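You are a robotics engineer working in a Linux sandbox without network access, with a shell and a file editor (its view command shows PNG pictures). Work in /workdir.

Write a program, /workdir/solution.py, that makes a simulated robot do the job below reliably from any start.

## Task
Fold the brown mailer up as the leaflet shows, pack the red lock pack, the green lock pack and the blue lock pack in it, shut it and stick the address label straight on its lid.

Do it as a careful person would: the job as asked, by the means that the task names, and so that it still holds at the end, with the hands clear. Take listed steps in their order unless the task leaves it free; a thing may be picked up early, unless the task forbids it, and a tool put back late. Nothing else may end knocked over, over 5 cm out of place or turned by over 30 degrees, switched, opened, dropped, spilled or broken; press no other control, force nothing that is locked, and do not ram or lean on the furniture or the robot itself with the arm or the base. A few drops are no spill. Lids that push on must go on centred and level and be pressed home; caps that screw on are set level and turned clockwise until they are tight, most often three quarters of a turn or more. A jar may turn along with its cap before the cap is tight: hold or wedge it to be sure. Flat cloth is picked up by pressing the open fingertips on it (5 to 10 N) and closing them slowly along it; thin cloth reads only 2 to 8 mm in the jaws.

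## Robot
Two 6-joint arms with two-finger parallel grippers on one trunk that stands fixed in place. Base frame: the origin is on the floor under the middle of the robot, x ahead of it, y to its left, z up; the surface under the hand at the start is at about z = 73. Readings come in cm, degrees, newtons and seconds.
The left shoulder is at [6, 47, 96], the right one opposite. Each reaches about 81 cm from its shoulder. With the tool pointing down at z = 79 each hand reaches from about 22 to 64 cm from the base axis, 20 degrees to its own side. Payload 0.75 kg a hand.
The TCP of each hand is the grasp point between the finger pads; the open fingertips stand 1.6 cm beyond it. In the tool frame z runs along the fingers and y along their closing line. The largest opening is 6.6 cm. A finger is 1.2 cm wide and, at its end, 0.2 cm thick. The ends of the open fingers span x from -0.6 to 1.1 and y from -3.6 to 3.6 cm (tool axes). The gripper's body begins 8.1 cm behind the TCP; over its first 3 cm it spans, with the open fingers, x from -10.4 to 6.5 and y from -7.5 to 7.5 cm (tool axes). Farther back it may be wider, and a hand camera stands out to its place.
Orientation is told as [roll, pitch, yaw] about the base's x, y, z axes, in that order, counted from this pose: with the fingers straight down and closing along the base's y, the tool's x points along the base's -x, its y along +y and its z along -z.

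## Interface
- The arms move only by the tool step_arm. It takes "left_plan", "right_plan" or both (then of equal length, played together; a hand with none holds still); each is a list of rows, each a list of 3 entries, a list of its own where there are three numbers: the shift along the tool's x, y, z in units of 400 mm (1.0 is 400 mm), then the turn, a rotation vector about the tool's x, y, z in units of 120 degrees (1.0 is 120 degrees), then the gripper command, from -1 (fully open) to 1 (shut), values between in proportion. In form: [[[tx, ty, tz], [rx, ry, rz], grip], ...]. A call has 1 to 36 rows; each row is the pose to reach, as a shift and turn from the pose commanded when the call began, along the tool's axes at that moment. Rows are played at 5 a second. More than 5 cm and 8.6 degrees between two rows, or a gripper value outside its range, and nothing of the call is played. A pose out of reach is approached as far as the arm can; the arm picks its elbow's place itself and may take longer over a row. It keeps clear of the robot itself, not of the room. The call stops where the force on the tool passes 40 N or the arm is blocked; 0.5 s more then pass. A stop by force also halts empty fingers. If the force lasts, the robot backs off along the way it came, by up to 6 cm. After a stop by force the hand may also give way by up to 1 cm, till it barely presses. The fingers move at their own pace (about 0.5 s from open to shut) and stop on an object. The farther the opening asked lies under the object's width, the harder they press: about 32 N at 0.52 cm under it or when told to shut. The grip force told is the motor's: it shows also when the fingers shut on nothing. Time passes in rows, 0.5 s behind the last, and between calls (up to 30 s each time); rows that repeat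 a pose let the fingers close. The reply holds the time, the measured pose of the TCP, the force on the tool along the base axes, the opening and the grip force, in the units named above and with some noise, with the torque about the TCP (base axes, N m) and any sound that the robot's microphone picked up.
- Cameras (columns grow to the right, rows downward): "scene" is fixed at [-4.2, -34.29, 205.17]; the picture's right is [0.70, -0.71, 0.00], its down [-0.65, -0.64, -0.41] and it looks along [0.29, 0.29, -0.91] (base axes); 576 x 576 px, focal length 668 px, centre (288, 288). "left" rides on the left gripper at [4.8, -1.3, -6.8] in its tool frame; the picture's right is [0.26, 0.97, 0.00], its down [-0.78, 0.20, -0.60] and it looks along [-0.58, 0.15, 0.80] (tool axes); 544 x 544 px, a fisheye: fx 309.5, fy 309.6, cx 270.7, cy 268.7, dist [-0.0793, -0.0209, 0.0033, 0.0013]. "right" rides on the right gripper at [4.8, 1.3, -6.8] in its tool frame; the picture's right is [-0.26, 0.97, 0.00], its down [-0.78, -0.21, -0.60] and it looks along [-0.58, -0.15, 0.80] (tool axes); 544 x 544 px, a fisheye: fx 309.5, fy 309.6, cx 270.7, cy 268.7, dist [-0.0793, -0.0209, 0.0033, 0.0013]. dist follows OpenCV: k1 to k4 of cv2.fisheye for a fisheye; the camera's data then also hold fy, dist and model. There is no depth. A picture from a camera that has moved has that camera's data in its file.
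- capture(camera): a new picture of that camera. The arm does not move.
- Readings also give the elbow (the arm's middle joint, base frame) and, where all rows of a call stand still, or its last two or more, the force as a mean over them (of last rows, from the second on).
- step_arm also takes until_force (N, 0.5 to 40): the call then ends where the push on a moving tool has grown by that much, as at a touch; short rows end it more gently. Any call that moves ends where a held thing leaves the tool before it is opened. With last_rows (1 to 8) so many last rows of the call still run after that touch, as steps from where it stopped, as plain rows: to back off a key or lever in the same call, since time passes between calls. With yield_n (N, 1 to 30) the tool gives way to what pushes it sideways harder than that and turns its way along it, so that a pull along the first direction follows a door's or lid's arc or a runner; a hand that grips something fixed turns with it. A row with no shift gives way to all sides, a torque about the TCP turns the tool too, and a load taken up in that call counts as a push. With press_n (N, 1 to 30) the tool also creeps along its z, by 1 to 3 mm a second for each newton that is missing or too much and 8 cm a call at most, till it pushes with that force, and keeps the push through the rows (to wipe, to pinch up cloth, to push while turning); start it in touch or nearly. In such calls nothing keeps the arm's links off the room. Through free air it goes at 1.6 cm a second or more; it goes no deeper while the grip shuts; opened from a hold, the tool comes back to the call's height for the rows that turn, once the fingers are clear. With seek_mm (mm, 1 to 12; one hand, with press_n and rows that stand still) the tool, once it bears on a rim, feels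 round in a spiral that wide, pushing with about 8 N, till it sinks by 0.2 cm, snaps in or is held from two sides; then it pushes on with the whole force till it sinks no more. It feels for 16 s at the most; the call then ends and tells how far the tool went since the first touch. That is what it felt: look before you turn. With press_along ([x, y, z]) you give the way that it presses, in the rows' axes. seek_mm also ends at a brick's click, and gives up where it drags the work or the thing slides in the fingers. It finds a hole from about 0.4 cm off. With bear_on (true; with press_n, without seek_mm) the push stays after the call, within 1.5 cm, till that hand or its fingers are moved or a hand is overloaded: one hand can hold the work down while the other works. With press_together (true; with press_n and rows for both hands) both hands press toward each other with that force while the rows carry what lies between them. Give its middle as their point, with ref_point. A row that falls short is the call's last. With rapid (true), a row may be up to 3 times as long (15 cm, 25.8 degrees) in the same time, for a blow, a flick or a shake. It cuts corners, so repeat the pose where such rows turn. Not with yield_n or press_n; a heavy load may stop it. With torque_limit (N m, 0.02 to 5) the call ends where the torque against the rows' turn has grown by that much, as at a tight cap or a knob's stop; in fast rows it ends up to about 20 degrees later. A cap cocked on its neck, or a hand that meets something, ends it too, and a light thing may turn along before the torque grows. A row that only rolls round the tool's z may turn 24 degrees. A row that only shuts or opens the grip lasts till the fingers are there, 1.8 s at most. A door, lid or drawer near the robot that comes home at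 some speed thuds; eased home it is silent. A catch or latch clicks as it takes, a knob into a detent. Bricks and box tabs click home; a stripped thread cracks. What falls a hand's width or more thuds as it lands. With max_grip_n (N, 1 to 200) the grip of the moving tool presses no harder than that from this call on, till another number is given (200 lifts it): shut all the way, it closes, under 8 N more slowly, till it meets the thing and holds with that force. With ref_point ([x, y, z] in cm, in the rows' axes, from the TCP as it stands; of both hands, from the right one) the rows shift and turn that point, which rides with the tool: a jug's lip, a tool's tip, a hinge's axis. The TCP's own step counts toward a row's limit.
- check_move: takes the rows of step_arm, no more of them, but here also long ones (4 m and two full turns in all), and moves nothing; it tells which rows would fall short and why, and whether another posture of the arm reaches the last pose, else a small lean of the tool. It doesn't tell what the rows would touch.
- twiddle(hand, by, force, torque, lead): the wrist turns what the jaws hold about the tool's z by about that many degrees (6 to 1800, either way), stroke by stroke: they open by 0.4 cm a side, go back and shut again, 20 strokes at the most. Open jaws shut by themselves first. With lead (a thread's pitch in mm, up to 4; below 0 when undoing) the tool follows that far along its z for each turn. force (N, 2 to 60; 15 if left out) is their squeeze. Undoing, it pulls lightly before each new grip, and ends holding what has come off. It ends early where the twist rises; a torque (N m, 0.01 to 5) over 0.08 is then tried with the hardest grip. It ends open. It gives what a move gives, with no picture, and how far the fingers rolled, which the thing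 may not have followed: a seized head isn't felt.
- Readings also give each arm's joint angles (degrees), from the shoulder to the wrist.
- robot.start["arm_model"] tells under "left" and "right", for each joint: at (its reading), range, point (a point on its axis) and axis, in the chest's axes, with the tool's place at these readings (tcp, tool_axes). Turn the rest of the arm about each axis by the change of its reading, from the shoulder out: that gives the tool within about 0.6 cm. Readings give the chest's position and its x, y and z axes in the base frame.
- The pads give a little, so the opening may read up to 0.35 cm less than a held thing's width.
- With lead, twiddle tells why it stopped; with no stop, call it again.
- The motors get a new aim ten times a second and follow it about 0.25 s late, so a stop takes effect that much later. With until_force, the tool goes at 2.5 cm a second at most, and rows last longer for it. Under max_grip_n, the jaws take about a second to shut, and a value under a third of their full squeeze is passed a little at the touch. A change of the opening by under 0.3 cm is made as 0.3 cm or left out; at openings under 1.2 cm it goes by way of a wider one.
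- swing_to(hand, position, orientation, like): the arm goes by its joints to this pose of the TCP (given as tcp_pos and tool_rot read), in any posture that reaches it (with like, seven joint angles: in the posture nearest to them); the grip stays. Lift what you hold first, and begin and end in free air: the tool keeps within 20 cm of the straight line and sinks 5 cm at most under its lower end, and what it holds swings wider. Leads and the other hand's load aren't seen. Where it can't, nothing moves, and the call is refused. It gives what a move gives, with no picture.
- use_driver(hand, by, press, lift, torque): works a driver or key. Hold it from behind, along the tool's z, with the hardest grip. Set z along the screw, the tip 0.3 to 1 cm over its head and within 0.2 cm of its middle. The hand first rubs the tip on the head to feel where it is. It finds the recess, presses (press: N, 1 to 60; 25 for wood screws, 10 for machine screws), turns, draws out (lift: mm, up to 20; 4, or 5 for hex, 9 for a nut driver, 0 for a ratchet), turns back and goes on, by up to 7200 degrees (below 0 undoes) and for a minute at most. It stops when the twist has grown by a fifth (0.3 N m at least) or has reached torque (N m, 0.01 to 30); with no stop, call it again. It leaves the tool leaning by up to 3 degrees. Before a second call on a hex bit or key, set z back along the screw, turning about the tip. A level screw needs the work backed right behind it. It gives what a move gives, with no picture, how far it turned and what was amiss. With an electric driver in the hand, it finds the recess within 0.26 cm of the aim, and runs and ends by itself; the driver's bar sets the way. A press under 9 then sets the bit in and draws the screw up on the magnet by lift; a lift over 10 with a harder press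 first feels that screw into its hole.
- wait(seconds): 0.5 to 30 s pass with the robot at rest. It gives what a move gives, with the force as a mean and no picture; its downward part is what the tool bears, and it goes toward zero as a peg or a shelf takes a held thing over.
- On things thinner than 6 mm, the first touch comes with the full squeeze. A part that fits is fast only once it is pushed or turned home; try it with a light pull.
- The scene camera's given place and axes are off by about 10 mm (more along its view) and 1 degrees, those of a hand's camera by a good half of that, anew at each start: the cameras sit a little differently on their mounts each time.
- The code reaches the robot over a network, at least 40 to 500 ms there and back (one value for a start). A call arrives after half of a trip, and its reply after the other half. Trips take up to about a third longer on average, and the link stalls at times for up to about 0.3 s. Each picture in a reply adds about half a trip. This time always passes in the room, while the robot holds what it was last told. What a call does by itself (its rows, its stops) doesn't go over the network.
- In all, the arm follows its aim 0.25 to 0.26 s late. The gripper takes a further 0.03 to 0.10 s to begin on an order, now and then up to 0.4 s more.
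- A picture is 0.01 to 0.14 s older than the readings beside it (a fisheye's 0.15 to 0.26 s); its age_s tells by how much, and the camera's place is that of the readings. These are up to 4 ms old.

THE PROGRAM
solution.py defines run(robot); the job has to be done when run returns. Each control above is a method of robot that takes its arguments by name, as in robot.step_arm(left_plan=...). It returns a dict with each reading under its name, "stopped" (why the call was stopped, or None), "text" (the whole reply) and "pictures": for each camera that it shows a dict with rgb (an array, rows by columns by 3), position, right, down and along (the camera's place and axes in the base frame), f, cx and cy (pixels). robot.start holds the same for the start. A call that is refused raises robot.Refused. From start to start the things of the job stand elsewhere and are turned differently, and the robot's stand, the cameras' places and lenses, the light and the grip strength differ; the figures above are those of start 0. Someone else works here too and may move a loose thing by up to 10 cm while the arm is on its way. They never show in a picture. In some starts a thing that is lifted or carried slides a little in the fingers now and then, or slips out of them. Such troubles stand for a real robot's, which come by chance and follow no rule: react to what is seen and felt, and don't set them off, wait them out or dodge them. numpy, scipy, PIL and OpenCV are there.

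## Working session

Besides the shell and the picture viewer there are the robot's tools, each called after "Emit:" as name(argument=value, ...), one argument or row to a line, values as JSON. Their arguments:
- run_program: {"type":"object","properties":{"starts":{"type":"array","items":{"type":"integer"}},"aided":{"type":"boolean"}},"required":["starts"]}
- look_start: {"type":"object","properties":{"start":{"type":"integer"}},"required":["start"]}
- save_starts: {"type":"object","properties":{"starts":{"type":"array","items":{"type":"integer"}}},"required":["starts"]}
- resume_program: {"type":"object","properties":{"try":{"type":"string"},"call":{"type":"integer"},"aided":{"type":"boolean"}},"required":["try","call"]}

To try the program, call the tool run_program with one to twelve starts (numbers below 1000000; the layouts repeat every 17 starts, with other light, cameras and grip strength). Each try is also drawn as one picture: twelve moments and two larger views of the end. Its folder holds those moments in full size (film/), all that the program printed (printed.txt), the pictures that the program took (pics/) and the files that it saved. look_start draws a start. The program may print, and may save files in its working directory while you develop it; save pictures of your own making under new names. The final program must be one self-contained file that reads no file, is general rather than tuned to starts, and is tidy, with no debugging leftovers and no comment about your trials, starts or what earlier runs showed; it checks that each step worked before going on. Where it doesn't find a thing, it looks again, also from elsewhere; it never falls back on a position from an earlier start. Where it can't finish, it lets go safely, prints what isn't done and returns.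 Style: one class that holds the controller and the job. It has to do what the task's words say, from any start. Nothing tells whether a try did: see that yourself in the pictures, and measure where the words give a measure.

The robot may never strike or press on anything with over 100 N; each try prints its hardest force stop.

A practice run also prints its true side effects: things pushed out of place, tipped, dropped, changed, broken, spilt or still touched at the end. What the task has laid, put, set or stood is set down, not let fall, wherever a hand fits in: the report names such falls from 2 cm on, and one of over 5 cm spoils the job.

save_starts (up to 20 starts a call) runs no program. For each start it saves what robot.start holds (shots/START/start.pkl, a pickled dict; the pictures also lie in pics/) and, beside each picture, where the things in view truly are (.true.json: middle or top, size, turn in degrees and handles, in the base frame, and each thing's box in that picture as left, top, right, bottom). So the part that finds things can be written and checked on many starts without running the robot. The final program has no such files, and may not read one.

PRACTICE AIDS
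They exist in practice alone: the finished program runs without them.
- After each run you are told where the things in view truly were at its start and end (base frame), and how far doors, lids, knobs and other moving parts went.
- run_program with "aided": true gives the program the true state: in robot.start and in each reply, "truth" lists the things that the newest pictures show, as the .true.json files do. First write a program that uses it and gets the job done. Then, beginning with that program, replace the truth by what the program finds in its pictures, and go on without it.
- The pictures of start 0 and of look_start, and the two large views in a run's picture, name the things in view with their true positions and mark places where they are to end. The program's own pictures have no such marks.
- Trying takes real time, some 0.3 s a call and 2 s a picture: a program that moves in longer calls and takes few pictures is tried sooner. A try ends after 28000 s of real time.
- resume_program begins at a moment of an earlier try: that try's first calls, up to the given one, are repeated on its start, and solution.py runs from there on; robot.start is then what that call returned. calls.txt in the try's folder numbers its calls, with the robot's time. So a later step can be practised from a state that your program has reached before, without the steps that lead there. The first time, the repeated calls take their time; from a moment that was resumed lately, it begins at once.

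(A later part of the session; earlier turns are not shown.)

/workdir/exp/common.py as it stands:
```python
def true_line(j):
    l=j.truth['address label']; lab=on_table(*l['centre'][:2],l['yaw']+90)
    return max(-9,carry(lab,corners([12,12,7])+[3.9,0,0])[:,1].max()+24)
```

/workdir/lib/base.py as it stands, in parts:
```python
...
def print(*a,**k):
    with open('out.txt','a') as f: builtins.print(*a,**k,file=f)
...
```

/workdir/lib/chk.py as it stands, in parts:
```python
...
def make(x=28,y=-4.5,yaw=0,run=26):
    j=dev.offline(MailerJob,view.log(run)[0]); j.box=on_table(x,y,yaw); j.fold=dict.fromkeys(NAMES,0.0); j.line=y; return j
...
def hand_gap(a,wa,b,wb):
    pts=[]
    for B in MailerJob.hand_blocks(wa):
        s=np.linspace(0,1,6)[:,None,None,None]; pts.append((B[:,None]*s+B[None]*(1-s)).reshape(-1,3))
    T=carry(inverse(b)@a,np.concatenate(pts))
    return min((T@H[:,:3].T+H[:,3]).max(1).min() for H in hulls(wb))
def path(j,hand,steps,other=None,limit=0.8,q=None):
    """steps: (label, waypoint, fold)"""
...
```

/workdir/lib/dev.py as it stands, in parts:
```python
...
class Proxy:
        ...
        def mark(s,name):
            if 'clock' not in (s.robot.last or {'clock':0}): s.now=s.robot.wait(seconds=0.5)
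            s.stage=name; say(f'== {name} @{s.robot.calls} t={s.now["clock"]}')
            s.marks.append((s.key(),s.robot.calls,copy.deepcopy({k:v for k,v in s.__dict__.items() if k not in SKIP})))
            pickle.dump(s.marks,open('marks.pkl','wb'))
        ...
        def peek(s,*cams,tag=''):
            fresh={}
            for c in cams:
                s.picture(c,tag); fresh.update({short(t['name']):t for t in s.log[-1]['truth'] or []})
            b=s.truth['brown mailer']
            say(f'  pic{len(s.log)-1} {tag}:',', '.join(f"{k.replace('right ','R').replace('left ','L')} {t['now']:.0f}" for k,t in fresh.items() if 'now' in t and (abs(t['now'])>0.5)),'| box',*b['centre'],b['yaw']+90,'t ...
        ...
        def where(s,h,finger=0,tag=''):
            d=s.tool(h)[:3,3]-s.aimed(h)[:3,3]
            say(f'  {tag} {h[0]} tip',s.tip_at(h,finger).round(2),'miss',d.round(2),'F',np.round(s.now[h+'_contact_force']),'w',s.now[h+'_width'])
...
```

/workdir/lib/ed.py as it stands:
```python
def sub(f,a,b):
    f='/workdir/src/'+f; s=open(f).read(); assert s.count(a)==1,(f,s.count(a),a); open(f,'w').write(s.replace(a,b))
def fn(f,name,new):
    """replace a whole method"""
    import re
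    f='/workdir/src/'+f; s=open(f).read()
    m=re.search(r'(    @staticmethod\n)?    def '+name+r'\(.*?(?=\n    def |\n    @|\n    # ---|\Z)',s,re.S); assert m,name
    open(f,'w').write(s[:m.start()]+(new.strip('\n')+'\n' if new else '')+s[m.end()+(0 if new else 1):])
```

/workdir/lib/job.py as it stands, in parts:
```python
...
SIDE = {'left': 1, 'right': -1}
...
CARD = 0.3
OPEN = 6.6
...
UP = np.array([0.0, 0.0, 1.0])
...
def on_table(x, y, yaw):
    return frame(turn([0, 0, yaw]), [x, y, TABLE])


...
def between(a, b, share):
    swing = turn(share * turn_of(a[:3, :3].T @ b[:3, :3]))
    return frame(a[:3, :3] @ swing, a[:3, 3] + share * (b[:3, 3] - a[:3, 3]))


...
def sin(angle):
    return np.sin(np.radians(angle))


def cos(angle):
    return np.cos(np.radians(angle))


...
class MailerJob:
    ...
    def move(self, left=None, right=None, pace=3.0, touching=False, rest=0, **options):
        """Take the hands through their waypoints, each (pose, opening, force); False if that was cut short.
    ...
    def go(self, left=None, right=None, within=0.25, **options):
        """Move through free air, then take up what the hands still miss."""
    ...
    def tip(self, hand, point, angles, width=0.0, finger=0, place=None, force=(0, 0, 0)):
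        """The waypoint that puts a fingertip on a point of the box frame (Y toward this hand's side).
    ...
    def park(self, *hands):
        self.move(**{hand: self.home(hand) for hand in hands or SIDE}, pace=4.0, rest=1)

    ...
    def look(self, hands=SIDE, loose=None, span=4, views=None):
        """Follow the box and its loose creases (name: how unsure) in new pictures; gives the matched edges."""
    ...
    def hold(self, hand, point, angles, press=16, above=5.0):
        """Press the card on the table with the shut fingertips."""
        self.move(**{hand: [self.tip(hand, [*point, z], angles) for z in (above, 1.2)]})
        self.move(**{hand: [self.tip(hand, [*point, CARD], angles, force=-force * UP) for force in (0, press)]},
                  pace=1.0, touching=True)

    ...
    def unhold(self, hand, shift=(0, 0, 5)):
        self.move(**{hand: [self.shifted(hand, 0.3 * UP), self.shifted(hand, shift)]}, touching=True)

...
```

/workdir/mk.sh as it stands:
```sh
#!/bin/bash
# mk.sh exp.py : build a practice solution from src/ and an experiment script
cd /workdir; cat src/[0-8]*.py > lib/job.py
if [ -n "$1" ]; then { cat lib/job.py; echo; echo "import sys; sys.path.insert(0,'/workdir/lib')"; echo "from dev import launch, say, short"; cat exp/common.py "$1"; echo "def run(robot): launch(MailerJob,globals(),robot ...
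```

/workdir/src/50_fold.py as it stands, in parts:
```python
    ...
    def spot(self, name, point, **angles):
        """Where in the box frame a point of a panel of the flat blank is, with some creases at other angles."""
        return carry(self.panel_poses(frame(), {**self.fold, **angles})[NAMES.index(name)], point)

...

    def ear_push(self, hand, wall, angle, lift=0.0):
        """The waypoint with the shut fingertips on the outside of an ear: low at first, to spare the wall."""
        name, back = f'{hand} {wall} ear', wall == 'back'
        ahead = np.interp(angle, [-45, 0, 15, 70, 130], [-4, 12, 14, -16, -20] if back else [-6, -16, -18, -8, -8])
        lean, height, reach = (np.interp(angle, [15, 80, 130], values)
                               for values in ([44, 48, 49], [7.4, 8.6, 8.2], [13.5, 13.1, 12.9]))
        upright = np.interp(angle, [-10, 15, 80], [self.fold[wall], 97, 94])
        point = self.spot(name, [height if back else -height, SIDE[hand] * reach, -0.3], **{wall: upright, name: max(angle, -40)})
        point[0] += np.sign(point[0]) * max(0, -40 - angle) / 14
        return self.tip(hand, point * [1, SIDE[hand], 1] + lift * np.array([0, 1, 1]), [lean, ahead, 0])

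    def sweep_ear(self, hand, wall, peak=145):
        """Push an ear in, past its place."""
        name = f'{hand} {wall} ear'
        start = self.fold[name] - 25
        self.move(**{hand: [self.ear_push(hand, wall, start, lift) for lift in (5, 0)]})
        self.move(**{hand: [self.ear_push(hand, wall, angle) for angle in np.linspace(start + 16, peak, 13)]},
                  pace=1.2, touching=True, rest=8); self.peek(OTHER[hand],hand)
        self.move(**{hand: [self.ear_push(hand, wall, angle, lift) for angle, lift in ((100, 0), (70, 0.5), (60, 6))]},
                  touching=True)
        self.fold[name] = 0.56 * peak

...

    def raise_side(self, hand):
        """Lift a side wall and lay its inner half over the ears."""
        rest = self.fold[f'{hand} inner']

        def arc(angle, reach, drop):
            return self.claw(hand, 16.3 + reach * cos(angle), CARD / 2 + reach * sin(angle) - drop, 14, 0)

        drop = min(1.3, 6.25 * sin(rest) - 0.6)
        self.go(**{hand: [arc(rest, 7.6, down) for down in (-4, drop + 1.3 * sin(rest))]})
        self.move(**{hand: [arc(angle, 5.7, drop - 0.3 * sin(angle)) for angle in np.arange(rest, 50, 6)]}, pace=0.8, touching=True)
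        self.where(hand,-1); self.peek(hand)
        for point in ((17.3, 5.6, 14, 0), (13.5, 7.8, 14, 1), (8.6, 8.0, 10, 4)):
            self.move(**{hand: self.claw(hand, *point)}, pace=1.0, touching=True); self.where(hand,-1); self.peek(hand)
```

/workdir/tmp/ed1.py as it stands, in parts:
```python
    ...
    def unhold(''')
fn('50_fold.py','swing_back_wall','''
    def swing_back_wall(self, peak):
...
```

```bash
cd /workdir && python3 - <<'EOF'
import sys; sys.path.insert(0,'lib')
from ed import *
fn('50_fold.py','claw','')
fn('50_fold.py','raise_side','''
    def side_touch(self, hand, y, z, lean, width, finger):
        """The waypoint with a fingertip here in the cross-section of this hand's side wall."""
        return self.tip(hand, [-0.8, y, z], [lean, np.interp(lean, [0, 25], [-14, -8]), 0], width, finger)

    def straddle(self, height, width, press=0):
        """The right hand's waypoint with one finger on the base and the other outside the front wall."""
        return self.tip('right', [-2.3, 5, height], [19, 3, -90], width, 1, force=-press * UP)

    def wall_pinch(self, height, width, place=None, press=0):
        """The left hand's waypoint astride the finished left wall."""
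        return self.tip('left', [-2, 9, height], [0, -15, 0], width, place=place, force=-press * UP)

    def grasp_box(self):
        """Take hold of the finished left wall."""
        self.go(left=[self.wall_pinch(height, 4.5) for height in (11, 7.5)])
        self.move(left=self.wall_pinch(3, 4.5), pace=1.5)
        self.move(left=self.wall_pinch(3, 0), touching=True, rest=3)
        return 0.5 < self.now['left_width'] < 1.3

    def release_box(self):
        self.move(left=[self.wall_pinch(height, 3) for height in (3, 3, 3, 10)], touching=True)

    def roll_side(self, hand):
        """Raise a side wall, fold its inner half over the ears and pinch it flat against them."""
        def follow(points, pace=1.0):
            self.move(**{hand: [self.side_touch(hand, *point) for point in points]}, pace=pace, touching=True, rest=1)
            self.where(hand,points[-1][-1],np.round(points[-1][:2],1)); self.peek(hand)

        self.go(**{hand: [self.side_touch(hand, 23.3, z, 52, OPEN, -1) for z in (6, 0.75)]})
        arc = [(9.33 + 8.15 * cos(angle), CARD / 2 + 8.15 * sin(angle), np.interp(angle, [10, 90], [52, 30]), OPEN, -1)
               for angle in (12, 24, 38, 52, 66, 80, 93)]
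        follow([(17.6, 0.6, 52, OPEN, -1)] + arc[:2])
        follow(arc[2:4])
        follow(arc[4:] + [(y, z, 30, OPEN, -1) for y, z in ((8.0, 7.7), (7.4, 7.2), (6.9, 6.7))])
        follow([(6.7, 6.7, 25, 0.4, -1)], 0.4)
        follow([(5.8, 6.7, -11, 0.4, 1)])
        follow([(5.6, 6.7, -11, OPEN, 1)], 0.3)
        follow([(5.4, 5.6, 10, OPEN, 1), (5.3, 4.8, 3, 4.6, 1)], 0.8)
        if hand == 'left':
            self.move(right=self.straddle(CARD, 4.3, 14), touching=True, rest=1)
        follow([(5.9, 3.6, 0, 3.7, 1), (6.9, 2.2, 0, 2.8, 1), (7.3, 1.3, 0, 2.6, 1)], 0.6)
        follow([(8.95, 1.6, 0, 0, 0)], 0.15)
        flat = self.now[hand + '_width'] < 1.1
        self.move(**{hand: [self.side_touch(hand, 9, z, 0, 3.5, 0) for z in (1.6, 1.6, 1.6, 10)]}, touching=True)
        return flat

    def latch(self, hand):
        """Press on the side wall's ridge till its tabs click into the base."""
        def at(height, press=0):
            return self.tip(hand, [0.5, 9, height], [10, 0, -90], 5.5, force=-press * UP)

        self.go(**{hand: [at(11), at(7.6)]})
        self.move(**{hand: [at(6.5), at(6.5, 20)]}, pace=0.6, touching=True, rest=2)
        clicked = 'click' in self.now['text']
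        self.unhold(hand)
        return clicked
''')
sub('50_fold.py',"[44, 48, 49], [7.4, 8.6, 8.2]","[43, 42, 46], [7.4, 8.8, 8.4]")
sub('50_fold.py',"max(0, -40 - angle) / 14","max(0, -40 - angle) / 10")
sub('50_fold.py',"for lift in (5, 0)]})","for lift in (7, 0)]})")
EOF
cat > exp/e36.py <<'EOF'
def script(j):
    h='right'
    if j.stage=='pressed':
        j.fold.update({'left outer':90,'left top':81,'left inner':98,'left front ear':90,'left back ear':90,'front':90,'back':88,'right front ear':-11})
        j.unhold('right',(0,0,12)); j.park(); j.look(loose={'lid':5,'right inner':5,'right front ear':5,'right back ear':5})
        say(j.grasp_box()); j.where('left')
        goal=on_table(36,8,0)
        j.move(left=[j.wall_pinch(3,0,between(j.box,goal,s),3) for s in (0,0.5,1)],pace=1.5,touching=True,rest=1); j.box=goal
        j.look(['right'],loose={'lid':5,'right inner':5,'right front ear':5,'right back ear':5}); j.mark('moved')
    if j.stage=='moved':
        j.sweep_ear(h,'front',152); j.sweep_ear(h,'back',152); j.park(h)
        j.look(['right'],loose={f'{h} front ear':15,f'{h} back ear':15,'lid':5,'right inner':4}); j.mark('right ears')
    if j.stage=='right ears':
        say(j.roll_side(h)); say(j.latch(h)); j.peek(h); j.mark('boxed')
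EOF
./mk.sh exp/e36.py; cat > tmp/p9.py <<'EOF'
import sys; sys.path.insert(0,'/workdir/lib')
from chk import *
j=make(36,8)
j.fold.update({'front':90,'back':88,'lid':-30,'left wing':8,'right front ear':-11,'right back ear':-43,'right inner':24,'left outer':90,'left top':81,'left inner':98,'left front ear':90,'left back ear':90})
h='right'; hold=j.wall_pinch(3,0.9)
for w in ('front','back'):
    n=f'{h} {w} ear'; r=j.fold[n]; print(n)
    path(j,h,[(f'{a}',j.ear_push(h,w,a,l),{n:max(a,r)}) for a,l in ((r-25,0),(15,0),(50,0),(90,0),(120,0),(152,0))],hold,limit=0.9)
    j.fold[n]=80
print([round(hand_gap(j.side_touch(h,*p)[0],p[3],hold[0],0.9),1) for p in ((5.8,6.7,-11,0.4,1),(5.6,6.7,-11,6.6,1),(6.9,2.2,0,2.8,1))])
EOF
python3 tmp/p9.py | cut -c1-260
```

```text
right front ear
     -36 reach 0.0 q [ 57  33 123 139  23 -76] table 3.1 plat 1.1 xmax 38 hands 13.6 {'f+:Rfront ear': 0.6, 'f-:Rfront ear': 0.7}
      15 reach 0.2 q [ 56  34 123 162  24 -98] table 2.5 plat 3.2 xmax 39 hands 14.6 {'f+:Rfront ear': -0.3, 'f+:Router': 0.7, 'f-:Rfront ear': -0.2, 'f-:Router': 0.8}
      50 reach 0.0 q [ 51  35 116 129  20 -69] table 3.5 plat 6.6 xmax 43 hands 13.3 {'f+:Rfront ear': -0.1, 'f-:Rfront ear': -0.1}
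      90 reach 0.0 q [ 50  38 107 105  19 -45] table 4.2 plat 8.4 xmax 45 hands 10.7 {'f+:Rfront ear': 0.1, 'f-:Rfront ear': 0.2}
     120 reach 0.0 q [ 52  40 105 111  20 -50] table 3.5 plat 7.9 xmax 44 hands 9.2 {'f+:Rfront ear': -0.0, 'f-:Rfront ear': 0.1}
     152 reach 0.0 q [ 55  41 104 116  19 -52] table 3.3 plat 6.5 xmax 43 hands 7.9 {'f+:front': -0.5, 'f+:Rfront ear': -0.6, 'f-:front': -0.1, 'f-:Rfront ear': -0.1}
right back ear
     -68 reach 0.0 q [ 35  51  81  64  35 -14] table 3.1 plat 22.8 xmax 59 hands 13.9 {'f+:Rback ear': 0.6, 'f-:Rback ear': 0.9, 'rail:Rwing': -0.4}
      15 reach 0.0 q [ 34  51  83  60  52 -12] table 2.6 plat 18.9 xmax 57 hands 14.6 {'f+:Rback ear': -0.3, 'f+:Router': 0.7, 'f-:Rback ear': -0.3, 'f-:Router': 0.8, 'rail:Rwing': 0.1}
      50 reach 0.0 q [ 42  40 103  86  26 -33] table 3.8 plat 13.3 xmax 50 hands 13.3 {'f+:Rback ear': -0.3, 'f-:Rback ear': -0.1}
      90 reach 0.0 q [ 51  39 106 134  14 -73] table 3.7 plat 8.9 xmax 46 hands 10.6 {'f+:Rfront ear': 0.3, 'f+:Rback ear': 0.1, 'f-:Rfront ear': 0.6, 'f-:Rback ear': 0.1}
     120 reach 0.0 q [ 53  42 103 147  15 -83] table 2.9 plat 8.5 xmax 46 hands 9.3 {'f+:Rfront ear': -0.0, 'f+:Rback ear': 0.2, 'f-:Rfront ear': -0.2, 'f-:Rback ear': 0.2}
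     152 reach 0.0 q [ 53  44  98 144  14 -80] table 2.7 plat 9.7 xmax 47 hands 7.8 {'f+:Rfront ear': 0.8, 'f+:Rback ear': 0.0, 's+:Rfront ear': 0.9, 'f-:Rfront ear': 0.1, 'f-:Rback ear': 0.2, 's-:Rfront ear': 0.5, 'fish:front': 0.6, 'fish:Rfront ear': 0.5, 'd
[np.float64(-1.0), np.float64(0.9), np.float64(2.2)]
```

```bash
cd /workdir && python3 - <<'EOF'
import sys; sys.path.insert(0,'lib')
from ed import *
fn('50_fold.py','ear_push','''
    def ear_push(self, hand, wall, angle, lift=0.0):
        """The waypoint with the shut fingertips on the outside of an ear.

        The left ears are pushed low, to spare the walls, which nothing holds up yet.
        """
        name, back, low = f'{hand} {wall} ear', wall == 'back', hand == 'left'
        ahead = np.interp(angle, [-45, 0, 15, 70, 130], [0, 12, 14, -16, -20] if back else [-6, -12, -12, -6, -4])
        leans = [44, 46, 48] if low else [46, 30, 18] if back else [18, 18, 18]
        lean, height, reach = (np.interp(angle, [15, 80, 130], values)
                               for values in (leans, [7.4, 8.6, 8.2] if low else [8, 9.6, 9.8], [13.5, 13.1, 13.0]))
        upright = np.interp(angle, [-10, 15, 80], [self.fold[wall], 97, 94]) if low else 90
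        point = self.spot(name, [height if back else -height, SIDE[hand] * reach, -0.3], **{wall: upright, name: max(angle, -40)})
        point[0] += np.sign(point[0]) * max(0, -40 - angle) / 10
        return self.tip(hand, point * [1, SIDE[hand], 1] + lift * np.array([0, sin(lean), cos(lean)]), [lean, ahead, 0])
''')
sub('50_fold.py',"for lift in (7, 0)]})","for lift in (8, 0)]})")
sub('50_fold.py',"(60, 6))]","(60, 8))]")
sub('50_fold.py',"""        follow([(5.8, 6.7, -11, 0.4, 1)])
        follow([(5.6, 6.7, -11, OPEN, 1)], 0.3)""","""        follow([(5.8, 6.7, -6, 0.4, 1)])
        follow([(5.7, 6.7, -12, 2.5, 1), (5.6, 6.7, -11, OPEN, 1)], 0.3)""")
s=open('src/50_fold.py').read().replace("self.wall_pinch(3, ","self.wall_pinch(1.6, ").replace("(3, 3, 3, 10)]","(1.6, 1.6, 1.6, 10)]"); open('src/50_fold.py','w').write(s)
EOF
sed -i 's/wall_pinch(3,0,/wall_pinch(1.6,0,/' exp/e36.py; ./mk.sh exp/e36.py; sed -i 's/wall_pinch(3,0.9)/wall_pinch(1.6,0.9)/; s/(5.8,6.7,-11,0.4,1),/(5.8,6.7,-6,0.4,1),(5.7,6.7,-12,2.5,1),/' tmp/p9.py; python3 tmp/p9.py | cut -c1-230
```

```text
right front ear
     -36 reach 0.0 q [ 63  32 107   5  22  60] table 7.6 plat 1.3 xmax 38 hands 9.4 {'f+:Rfront ear': 0.7, 'f-:Rfront ear': 0.7}
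      15 reach 0.0 q [ 60  32 107  -4  19  65] table 7.3 plat 4.1 xmax 40 hands 10.4 {'f+:Rfront ear': -0.5, 'f-:Rfront ear': -0.2}
      50 reach 0.0 q [56 35 99  7 27 52] table 8.4 plat 7.1 xmax 43 hands 9.1 {'f+:Rfront ear': -0.3, 'f-:Rfront ear': -0.1}
      90 reach 0.0 q [56 39 89 10 35 49] table 9.3 plat 8.7 xmax 45 hands 6.5 {'f+:Rfront ear': -0.0, 'f-:Rfront ear': 0.2}
     120 reach 0.0 q [57 41 84 10 38 51] table 9.5 plat 8.6 xmax 45 hands 4.4 {'f+:Rfront ear': -0.5, 'f-:Rfront ear': -0.0}
     152 reach 0.0 q [60 42 82  9 39 54] table 9.6 plat 7.2 xmax 44 hands 2.7 {'f+:front': 0.6, 'f+:Rfront ear': -0.4, 'f-:front': 0.4, 'f-:Rfront ear': -0.4}
right back ear
     -68 reach 0.0 q [ 33  52  78  65  42 -15] table 3.3 plat 23.6 xmax 60 hands 13.4 {'rail:Rwing': 0.2}
      15 reach 0.0 q [ 33  50  83  63  53 -16] table 2.7 plat 19.0 xmax 57 hands 14.6 {'f+:Rback ear': -0.3, 'f-:Rback ear': -0.2, 'rail:Rwing': 0.4}
      50 reach 0.0 q [ 44  39 100  67  24 -13] table 5.8 plat 13.5 xmax 50 hands 13.1 {'f+:Rback ear': -0.2, 'f-:Rback ear': -0.0}
      90 reach 0.0 q [55 37 98  4 13 55] table 7.8 plat 10.2 xmax 46 hands 8.0 {'f+:Rback ear': 0.0, 'f-:Rback ear': 0.2}
     120 reach 0.0 q [ 58  41  87 -14  25  73] table 8.4 plat 10.2 xmax 46 hands 4.5 {'f+:Rback ear': 0.0, 'f-:Rfront ear': 0.9, 'f-:Rback ear': 0.1}
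     152 reach 0.0 q [ 58  45  78 -15  32  73] table 8.6 plat 11.5 xmax 47 hands 2.4 {'f+:Rback ear': -0.0, 'f-:Rback ear': -0.0}
[np.float64(1.0), np.float64(0.4), np.float64(1.1), np.float64(2.2)]
```

```bash
cd /workdir && cat exp/e36.py && cat exp/common.py && wc -l src/*.py && cat mk.sh o.sh
```

```text
def script(j):
    h='right'
    if j.stage=='pressed':
        j.fold.update({'left outer':90,'left top':81,'left inner':98,'left front ear':90,'left back ear':90,'front':90,'back':88,'right front ear':-11})
        j.unhold('right',(0,0,12)); j.park(); j.look(loose={'lid':5,'right inner':5,'right front ear':5,'right back ear':5})
        say(j.grasp_box()); j.where('left')
        goal=on_table(36,8,0)
        j.move(left=[j.wall_pinch(1.6,0,between(j.box,goal,s),3) for s in (0,0.5,1)],pace=1.5,touching=True,rest=1); j.box=goal
        j.look(['right'],loose={'lid':5,'right inner':5,'right front ear':5,'right back ear':5}); j.mark('moved')
    if j.stage=='moved':
        j.sweep_ear(h,'front',152); j.sweep_ear(h,'back',152); j.park(h)
        j.look(['right'],loose={f'{h} front ear':15,f'{h} back ear':15,'lid':5,'right inner':4}); j.mark('right ears')
    if j.stage=='right ears':
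        say(j.roll_side(h)); say(j.latch(h)); j.peek(h); j.mark('boxed')
def true_line(j):
    l=j.truth['address label']; lab=on_table(*l['centre'][:2],l['yaw']+90)
    return max(-9,carry(lab,corners([12,12,7])+[3.9,0,0])[:,1].max()+24)
  136 src/00_head.py
  225 src/10_motion.py
  307 src/20_vision.py
   66 src/25_things.py
   86 src/30_hands.py
  116 src/40_packs.py
  228 src/50_fold.py
 1164 total
#!/bin/bash
# mk.sh exp.py : build a practice solution from src/ and an experiment script
cd /workdir; cat src/[0-8]*.py > lib/job.py
if [ -n "$1" ]; then { cat lib/job.py; echo; echo "import sys; sys.path.insert(0,'/workdir/lib')"; echo "from dev import launch, say, short"; cat exp/common.py "$1"; echo "def run(robot): launch(MailerJob,globals(),robot,script)"; } > solution.py; python3 -m py_compile solution.py; fi
#!/bin/bash
d=$(ls -d /workdir/runs/* | tail -1); cat $d/out.txt; tail -n 8 $d/printed.txt
```

```bash
cd /workdir && cat src/00_head.py src/10_motion.py
```

```text
"""Fold the brown mailer, pack the three lock packs, shut it and label it.

Lengths are in cm and angles in degrees. A pose is a 4 x 4 matrix. The box frame lies
on the table under the middle of the mailer's base, with X toward the lid and Y to the
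left. Hand poses in it are written for either hand alike, with Y toward that hand's side.
"""
import cv2
import numpy as np
from scipy.ndimage import gaussian_filter, map_coordinates
from scipy.optimize import least_squares
from scipy.spatial import ConvexHull
from scipy.spatial.transform import Rotation

SIDE = {'left': 1, 'right': -1}
OTHER = {'left': 'right', 'right': 'left'}
TABLE = 73.0
CARD = 0.3
OPEN = 6.6
PACK = np.array([7.2, 4.8, 2.0])
COLOURS = ('red', 'green', 'blue')
JOINTS = [0, 1, 3, 4, 5, 6]
PLAY = np.array([0.14, 0.76, 0.48, 0.15, 0.2, 0.13])  # how far friction lets each joint trail
STIFFNESS = np.array([130, 500, 500, 140, 140, 60])  # of each joint, in N cm a degree
DOWN = np.diag([-1.0, 1.0, -1.0])
UP = np.array([0.0, 0.0, 1.0])


def turn(vector):
    return Rotation.from_rotvec(np.array(vector, float), degrees=True).as_matrix()


def turn_of(rotation):
    return Rotation.from_matrix(rotation).as_rotvec(degrees=True)


def tool_axes(angles):
    return Rotation.from_euler('xyz', angles, degrees=True).as_matrix() @ DOWN


def frame(rotation=None, origin=(0, 0, 0)):
    pose = np.eye(4)
    if rotation is not None:
        pose[:3, :3] = rotation
    pose[:3, 3] = origin
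    return pose


def on_table(x, y, yaw):
    return frame(turn([0, 0, yaw]), [x, y, TABLE])


FLOOR = on_table(0, 0, 0)


def heading(pose):
    return np.degrees(np.arctan2(pose[1, 0], pose[0, 0]))


def inverse(pose):
    return frame(pose[:3, :3].T, -pose[:3, :3].T @ pose[:3, 3])


def carry(pose, points):
    return np.asarray(points, float) @ pose[:3, :3].T + pose[:3, 3]


def unit(vectors):
    vectors = np.asarray(vectors, float)
    return vectors / (np.linalg.norm(vectors, axis=-1, keepdims=True) + 1e-12)


def between(a, b, share):
    swing = turn(share * turn_of(a[:3, :3].T @ b[:3, :3]))
    return frame(a[:3, :3] @ swing, a[:3, 3] + share * (b[:3, 3] - a[:3, 3]))


def apart(a, b):
    """Distance and angle between two poses."""
    return np.linalg.norm(a[:3, 3] - b[:3, 3]), np.linalg.norm(turn_of(a[:3, :3].T @ b[:3, :3]))


def sin(angle):
    return np.sin(np.radians(angle))


def cos(angle):
    return np.cos(np.radians(angle))


def corners(size):
    """The corners of a block that stands on the origin."""
    return np.array([[x, y, z] for x in (-0.5, 0.5) for y in (-0.5, 0.5) for z in (0, 1)]) * size


def outside(outline, points):
    """How far each point lies outside the convex hull of an outline in the plane (below 0: inside)."""
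    sides = ConvexHull(outline[:, :2]).equations
    return (points[..., :2] @ sides[:, :2].T + sides[:, 2]).max(-1)


def blank_panels():
    """The flat blank. Each panel: parent, crease's distance, outward direction, outline."""
    def both(half):
        return half + [(x, -y) for x, y in half[::-1]]

    ear = [(6.3, 9), (6.3, 14.2), (6.6, 14.45), (10.55, 14.45), (11.95, 12.1), (12.1, 9)]
    wing = [(12.5, 8.2), (13.1, 10), (14.2, 11.35), (15.6, 12.45), (17.5, 13.6), (21.1, 13.6), (23.05, 8.2)]
    inner = [(-5.7, 16.3), (-5.5, 22.55), (-4.3, 22.55), (-4.1, 22.85), (-2.2, 22.85), (-1.9, 22.55)]
    inner += [(-x, y) for x, y in inner[::-1]]
    panels = {
        'base': (None, 0, (0, 0), both([(-5.9, 9.33), (5.9, 9.33)])),
        'front': ('base', 5.9, (-1, 0), both([(-11.0, 0.01), (-12.2, 1.3), (-12.2, 9), (-5.9, 9)])),
        'back': ('base', 5.9, (1, 0), both([(5.9, 9), (12.2, 9)])),
        'lid': ('back', 12.2, (1, 0), both([(12.2, 8.2), (23.7, 8.2)])),
        'tuck': ('lid', 23.7, (1, 0), both([(23.7, 7.75), (27.4, 7.75), (28.8, 7.2), (29.35, 5.8)])),
    }
    for side, s in SIDE.items():
        for name, parent, crease, outline in (
                ('front ear', 'front', 9.0, [(-x, y) for x, y in ear]),
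                ('back ear', 'back', 9.0, ear),
                ('wing', 'lid', 8.2, wing),
                ('outer', 'base', 9.33, [(-6.05, 9.33), (-6.05, 15.64), (6.05, 15.64), (6.05, 9.33)]),
                ('top', f'{side} outer', 15.64, [(-6.05, 15.64), (-5.7, 16.3), (5.7, 16.3), (6.05, 15.64)]),
                ('inner', f'{side} top', 16.3, inner)):
            panels[f'{side} {name}'] = (parent, crease, (0, s), [(x, s * y) for x, y in outline])
    return panels


PANELS = blank_panels()
NAMES = list(PANELS)


class Failed(Exception):
    """A step could not be done."""


class MailerJob:
    """Drives the two arms through the job and watches the work with the hand cameras."""

    def __init__(self, robot):
        self.robot = robot
        self.now = robot.start
        self.chain, self.mount, self.sent, self.aim, self.width = {}, {}, {}, {}, {}
        self.offset = {hand: np.zeros(6) for hand in SIDE}  # true joint angles less the read ones
        self.sag = {hand: 0.2 * np.eye(6)[1] for hand in SIDE}  # where the joints rest beside their command
        self.slack = {hand: np.zeros(6) for hand in SIDE}  # the side of its play each joint is driven on
        self.force = {hand: np.zeros(3) for hand in SIDE}  # what each fingertip is meant to push with
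        self.bend = {hand: np.zeros(6) for hand in SIDE}  # how far that force bends the joints
        self.mount_error = {hand: frame() for hand in SIDE}
        self.grey = {}
        self.box = on_table(28, 0, 0)
        self.fold = dict.fromkeys(NAMES, 0.0)
        self.line = 0.0  # the y on which the mailer is worked on
        self.packs = {}
        self.prepare_blank()
        for hand in SIDE:
            self.chain[hand] = self.read_chain(robot.start['arm_model'][hand])
            self.mount[hand] = inverse(self.read_pose(hand)) @ self.camera_pose(robot.start['pictures'][hand])
            self.width[hand] = OPEN
            self.sent[hand] = self.read_pose(hand)
            self.aim[hand] = self.joints(hand)

    # ------------------------------------------------------------------ arms

    def read_chain(self, model):
        axes = unit(np.array(model['axis'])[JOINTS])
        chest = np.array(self.now['chest position'])
        tool = Rotation.from_matrix(np.array(model['tool_axes']).T).as_matrix()
        return dict(zero=np.array(model['at'])[JOINTS], limits=np.array(model['range'])[JOINTS],
                    points=np.array(model['point'])[JOINTS] + chest, axes=axes,
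                    cross=np.array([np.cross(np.eye(3), axis) for axis in axes]),
                    tool=frame(tool, np.array(model['tcp']) + chest))

    def forward(self, hand, joints, jacobian=False):
        chain = self.chain[hand]
        rotation, origin, points, axes = np.eye(3), np.zeros(3), [], []
        for point, axis, cross, angle in zip(chain['points'], chain['axes'], chain['cross'], joints - chain['zero']):
            points.append(rotation @ point + origin)
            axes.append(rotation @ axis)
            step = np.eye(3) + sin(angle) * cross + (1 - cos(angle)) * cross @ cross
            origin = origin + rotation @ (point - step @ point)
            rotation = rotation @ step
        pose = frame(rotation, origin) @ chain['tool']
        if not jacobian:
            return pose
        return pose, np.vstack([np.cross(axes, pose[:3, 3] - np.array(points)).T, np.transpose(axes)])

    def solve(self, hand, goal, joints=None):
        """Joint angles for a tool pose, as near to it as the arm gets with its elbow and wrist bent the usual way."""
        limits = self.chain[hand]['limits']
        low = np.maximum(limits[:, 0] + 2, [-180, -180, 12, -160, 12, -180]) + self.offset[hand]
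        high = np.minimum(limits[:, 1] - 1.5, [180, 180, 180, 160, 180, 180]) + self.offset[hand]
        if joints is None:
            joints = np.array([45, 25, 85, 0, 70, 45.0])
            twist = (inverse(self.forward(hand, joints)) @ goal)[:2, :2]
            spin = np.degrees(np.arctan2(twist[1, 0] - twist[0, 1], np.trace(twist)))
            joints[5] += spin * np.sign(self.chain[hand]['axes'][5] @ self.chain[hand]['tool'][:3, 2])
            tries = [self.solve(hand, goal, np.clip(joints + [0, 0, 0, 0, 0, lap], low, high))
                     for lap in (0, -360, 360) if abs(joints[5] + lap) < 260]
            return min(tries, key=lambda joints: np.dot(apart(self.forward(hand, joints), goal), [5, 1]))
        weight = np.array([1, 1, 1, 12, 12, 12])
        for _ in range(40):
            pose, jacobian = self.forward(hand, joints, True)
            miss = np.r_[goal[:3, 3] - pose[:3, 3], np.radians(turn_of(goal[:3, :3] @ pose[:3, :3].T))] * weight
            jacobian = jacobian * weight[:, None]
            pull = jacobian.T @ miss
            jacobian[:, ((joints <= low) & (pull < 0)) | ((joints >= high) & (pull > 0))] = 0
            step = np.degrees(np.linalg.solve(jacobian.T @ jacobian + 0.3 * np.eye(6), jacobian.T @ miss))
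            joints = np.clip(joints + step * min(1, 15 / (np.abs(step).max() + 1e-9)), low, high)
            if np.abs(step).max() < 0.01:
                break
        return joints

    def route(self, hand, way):
        """The waypoints, with more between them where a wide turn has to follow the wrist's own joints."""
        last, joints, route = (self.aimed(hand), self.width[hand]), self.aim[hand] + self.offset[hand], []
        for pose, width, force in way:
            goal = self.solve(hand, pose)
            count = int(np.abs(goal - joints)[3:].max() / 21) + 1
            for share in np.arange(1, count) / count:
                turned = self.forward(hand, joints + share * (goal - joints))[:3, :3]
                route.append((frame(turned, between(last[0], pose, share)[:3, 3]), last[1] + share * (width - last[1]), force))
            route.append((pose, width, force))
            last, joints = (pose, width), goal
        return route

    def read_pose(self, hand):
        return frame(tool_axes(self.now[hand + '_tool_rot']), self.now[hand + '_tcp_pos'])

    def joints(self, hand, pose=None):
        """The joint angles as read, refined by the finer reading of the tool's pose."""
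        goal = self.read_pose(hand) if pose is None else pose
        joints = np.array(self.now[hand + '_joint angles'])[JOINTS]
        weight = np.array([1, 1, 1, 20, 20, 20])
        for _ in range(4):
            pose, jacobian = self.forward(hand, joints, True)
            miss = np.r_[goal[:3, 3] - pose[:3, 3], np.radians(turn_of(goal[:3, :3] @ pose[:3, :3].T))] * weight
            jacobian = jacobian * weight[:, None]
            joints = joints + np.degrees(np.linalg.solve(jacobian.T @ jacobian + np.eye(6), jacobian.T @ miss))
        return joints

    def tool(self, hand):
        """Where the tool truly is."""
        return self.forward(hand, self.joints(hand) + self.offset[hand])

    def aimed(self, hand):
        """Where the tool was last meant to be."""
        return self.forward(hand, self.aim[hand] + self.offset[hand])

    def move(self, left=None, right=None, pace=3.0, touching=False, rest=0, **options):
        """Take the hands through their waypoints, each (pose, opening, force); False if that was cut short.

        In free air the way starts from the measured pose, and what is missed at its end
        corrects the estimate of the sag.
        """
        ways = {hand: way if isinstance(way, list) else [way]
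                for hand, way in (('left', left), ('right', right)) if way is not None}
        if not touching:
            self.restart(ways)
            ways = {hand: self.route(hand, way) for hand, way in ways.items()}
        last = {hand: (self.aimed(hand), self.width[hand], self.force[hand]) for hand in ways}
        rows = []
        for index in range(max(map(len, ways.values()))):
            goal = {hand: way[min(index, len(way) - 1)] for hand, way in ways.items()}
            gaps = np.array([[*apart(last[hand][0], goal[hand][0]), np.linalg.norm(goal[hand][2] - last[hand][2])]
                             for hand in ways])
            count = max(1, int(np.ceil((gaps / [pace, min(7.0, 6 * pace), 4.0]).max() - 0.02)))
            for share in np.arange(1, count + 1) / count:
                rows.append({})
                for hand in ways:
                    width, force = (a + share * (b - a) for a, b in zip(last[hand][1:], goal[hand][1:]))
                    rows[-1][hand] = self.lead(hand, between(last[hand][0], goal[hand][0], share), force), width
            last = goal
        done = self.play(rows + rows[-1:] * rest, **options)
        if not done:
            self.restart(ways)
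        elif not touching:
            for hand in ways:
                miss = np.clip(self.joints(hand) - self.aim[hand], -1, 1)
                self.sag[hand] = np.clip(self.sag[hand] + 0.25 * miss * np.abs(self.slack[hand]), -2, 2)
        return done

    def restart(self, hands):
        for hand in hands:
            self.aim[hand], self.force[hand], self.bend[hand] = self.joints(hand), np.zeros(3), np.zeros(6)

    def lead(self, hand, pose, force):
        """The command that brings the tool from its last aim to this true pose, pushing with this force.

        The joints are led by what the force bends them and by their friction's play.
        """
        joints = self.solve(hand, pose, self.aim[hand] + self.offset[hand]) - self.offset[hand]
        bend = self.forward(hand, joints, True)[1].T @ np.r_[force, np.cross(1.6 * pose[:3, 2], force)] / STIFFNESS
        step = joints + bend - self.aim[hand] - self.bend[hand]
        self.slack[hand] = np.clip(self.slack[hand] + step / 0.1, -1, 1)
        self.aim[hand], self.force[hand], self.bend[hand] = joints, force, bend
        lever = np.linalg.norm((pose[:3, 3] - 12 * pose[:3, 2] - self.chain[hand]['points'][1])[:2]) / 50
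        shoulder = np.eye(6)[1] * (lever - 0.8)  # the shoulder sags and sticks more, the farther the arm reaches
        return self.forward(hand, joints + bend - self.sag[hand] - shoulder + (PLAY + 0.55 * shoulder) * self.slack[hand])

    def play(self, rows, **options):
        """Send rows of {hand: (command, opening)}, split to the limits of step_arm."""
        last, steps = {hand: self.sent[hand] for hand in rows[0]}, []
        for row in rows:
            gaps = np.array([apart(last[hand], row[hand][0]) for hand in row])
            count = max(1, int(np.ceil((gaps / [4.8, 8.4]).max())))
            steps += [{hand: (between(last[hand], pose, (k + 1) / count), width) for hand, (pose, width) in row.items()}
                      for k in range(count)]
            last = {hand: row[hand][0] for hand in row}
        for first in range(0, len(steps), 36):
            part, plans = steps[first:first + 36], {}
            for hand in last:
                shifts = [(inverse(self.sent[hand]) @ row[hand][0], row[hand][1]) for row in part]
                plans[hand + '_plan'] = [[(shift[:3, 3] / 40).tolist(), (turn_of(shift[:3, :3]) / 120).tolist(),
                                          float(np.clip(1 - 2 * width / OPEN, -1, 1))] for shift, width in shifts]
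            self.now = self.robot.step_arm(**plans, **options)
            short = [hand for hand in last if self.now['stopped'] or f'{hand} hand out of reach' in self.now['text']]
            for hand in last:
                self.sent[hand] = self.read_pose(hand) if hand in short else part[-1][hand][0]
                self.width[hand] = part[-1][hand][1]
            if short:
                return False
        return True

    def go(self, left=None, right=None, within=0.25, **options):
        """Move through free air, then take up what the hands still miss."""
        ways = {hand: way if isinstance(way, list) else [way]
                for hand, way in (('left', left), ('right', right)) if way is not None}
        done = self.move(**ways, **options)
        for _ in range(2):
            off = {hand: way[-1] for hand, way in ways.items() if apart(self.tool(hand), self.aimed(hand))[0] > within}
            if done and off:
                done = self.move(**off)
        return done

    def grip(self, hand, width, **options):
        self.play([{hand: (self.sent[hand], width)}] * 3, **options)

    def tip(self, hand, point, angles, width=0.0, finger=0, place=None, force=(0, 0, 0)):
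        """The waypoint that puts a fingertip on a point of the box frame (Y toward this hand's side).

        The angles are the wrist's lean toward its own side, its lean ahead and its spin. Finger -1
        is the one on the hand's own side at no spin, 1 the other, 0 the middle between them.
        """
        s = -SIDE[hand]
        rotation = Rotation.from_euler('XYZ', np.multiply(angles, [s, 1, s]), degrees=True).as_matrix() @ DOWN
        end = [0.25, s * finger * (width / 2 + 0.1), 1.6]
        pose = frame(rotation, np.array(point, float) * [1, -s, 1] - rotation @ end)
        place = self.box if place is None else place
        return place @ pose, width, place[:3, :3] @ np.multiply(force, [1, -s, 1])

    def tip_at(self, hand, finger=0):
        """Where that fingertip is, in the same terms."""
        s = -SIDE[hand]
        end = [0.25, s * finger * (self.now[hand + '_width'] / 2 + 0.1), 1.6]
        return carry(inverse(self.box) @ self.tool(hand), end) * [1, -s, 1]

    def shifted(self, hand, shift, width=None, force=(0, 0, 0)):
        """The waypoint that lies this far, in base axes, from the last aim."""
        return frame(None, shift) @ self.aimed(hand), self.width[hand] if width is None else width, np.array(force, float)
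```

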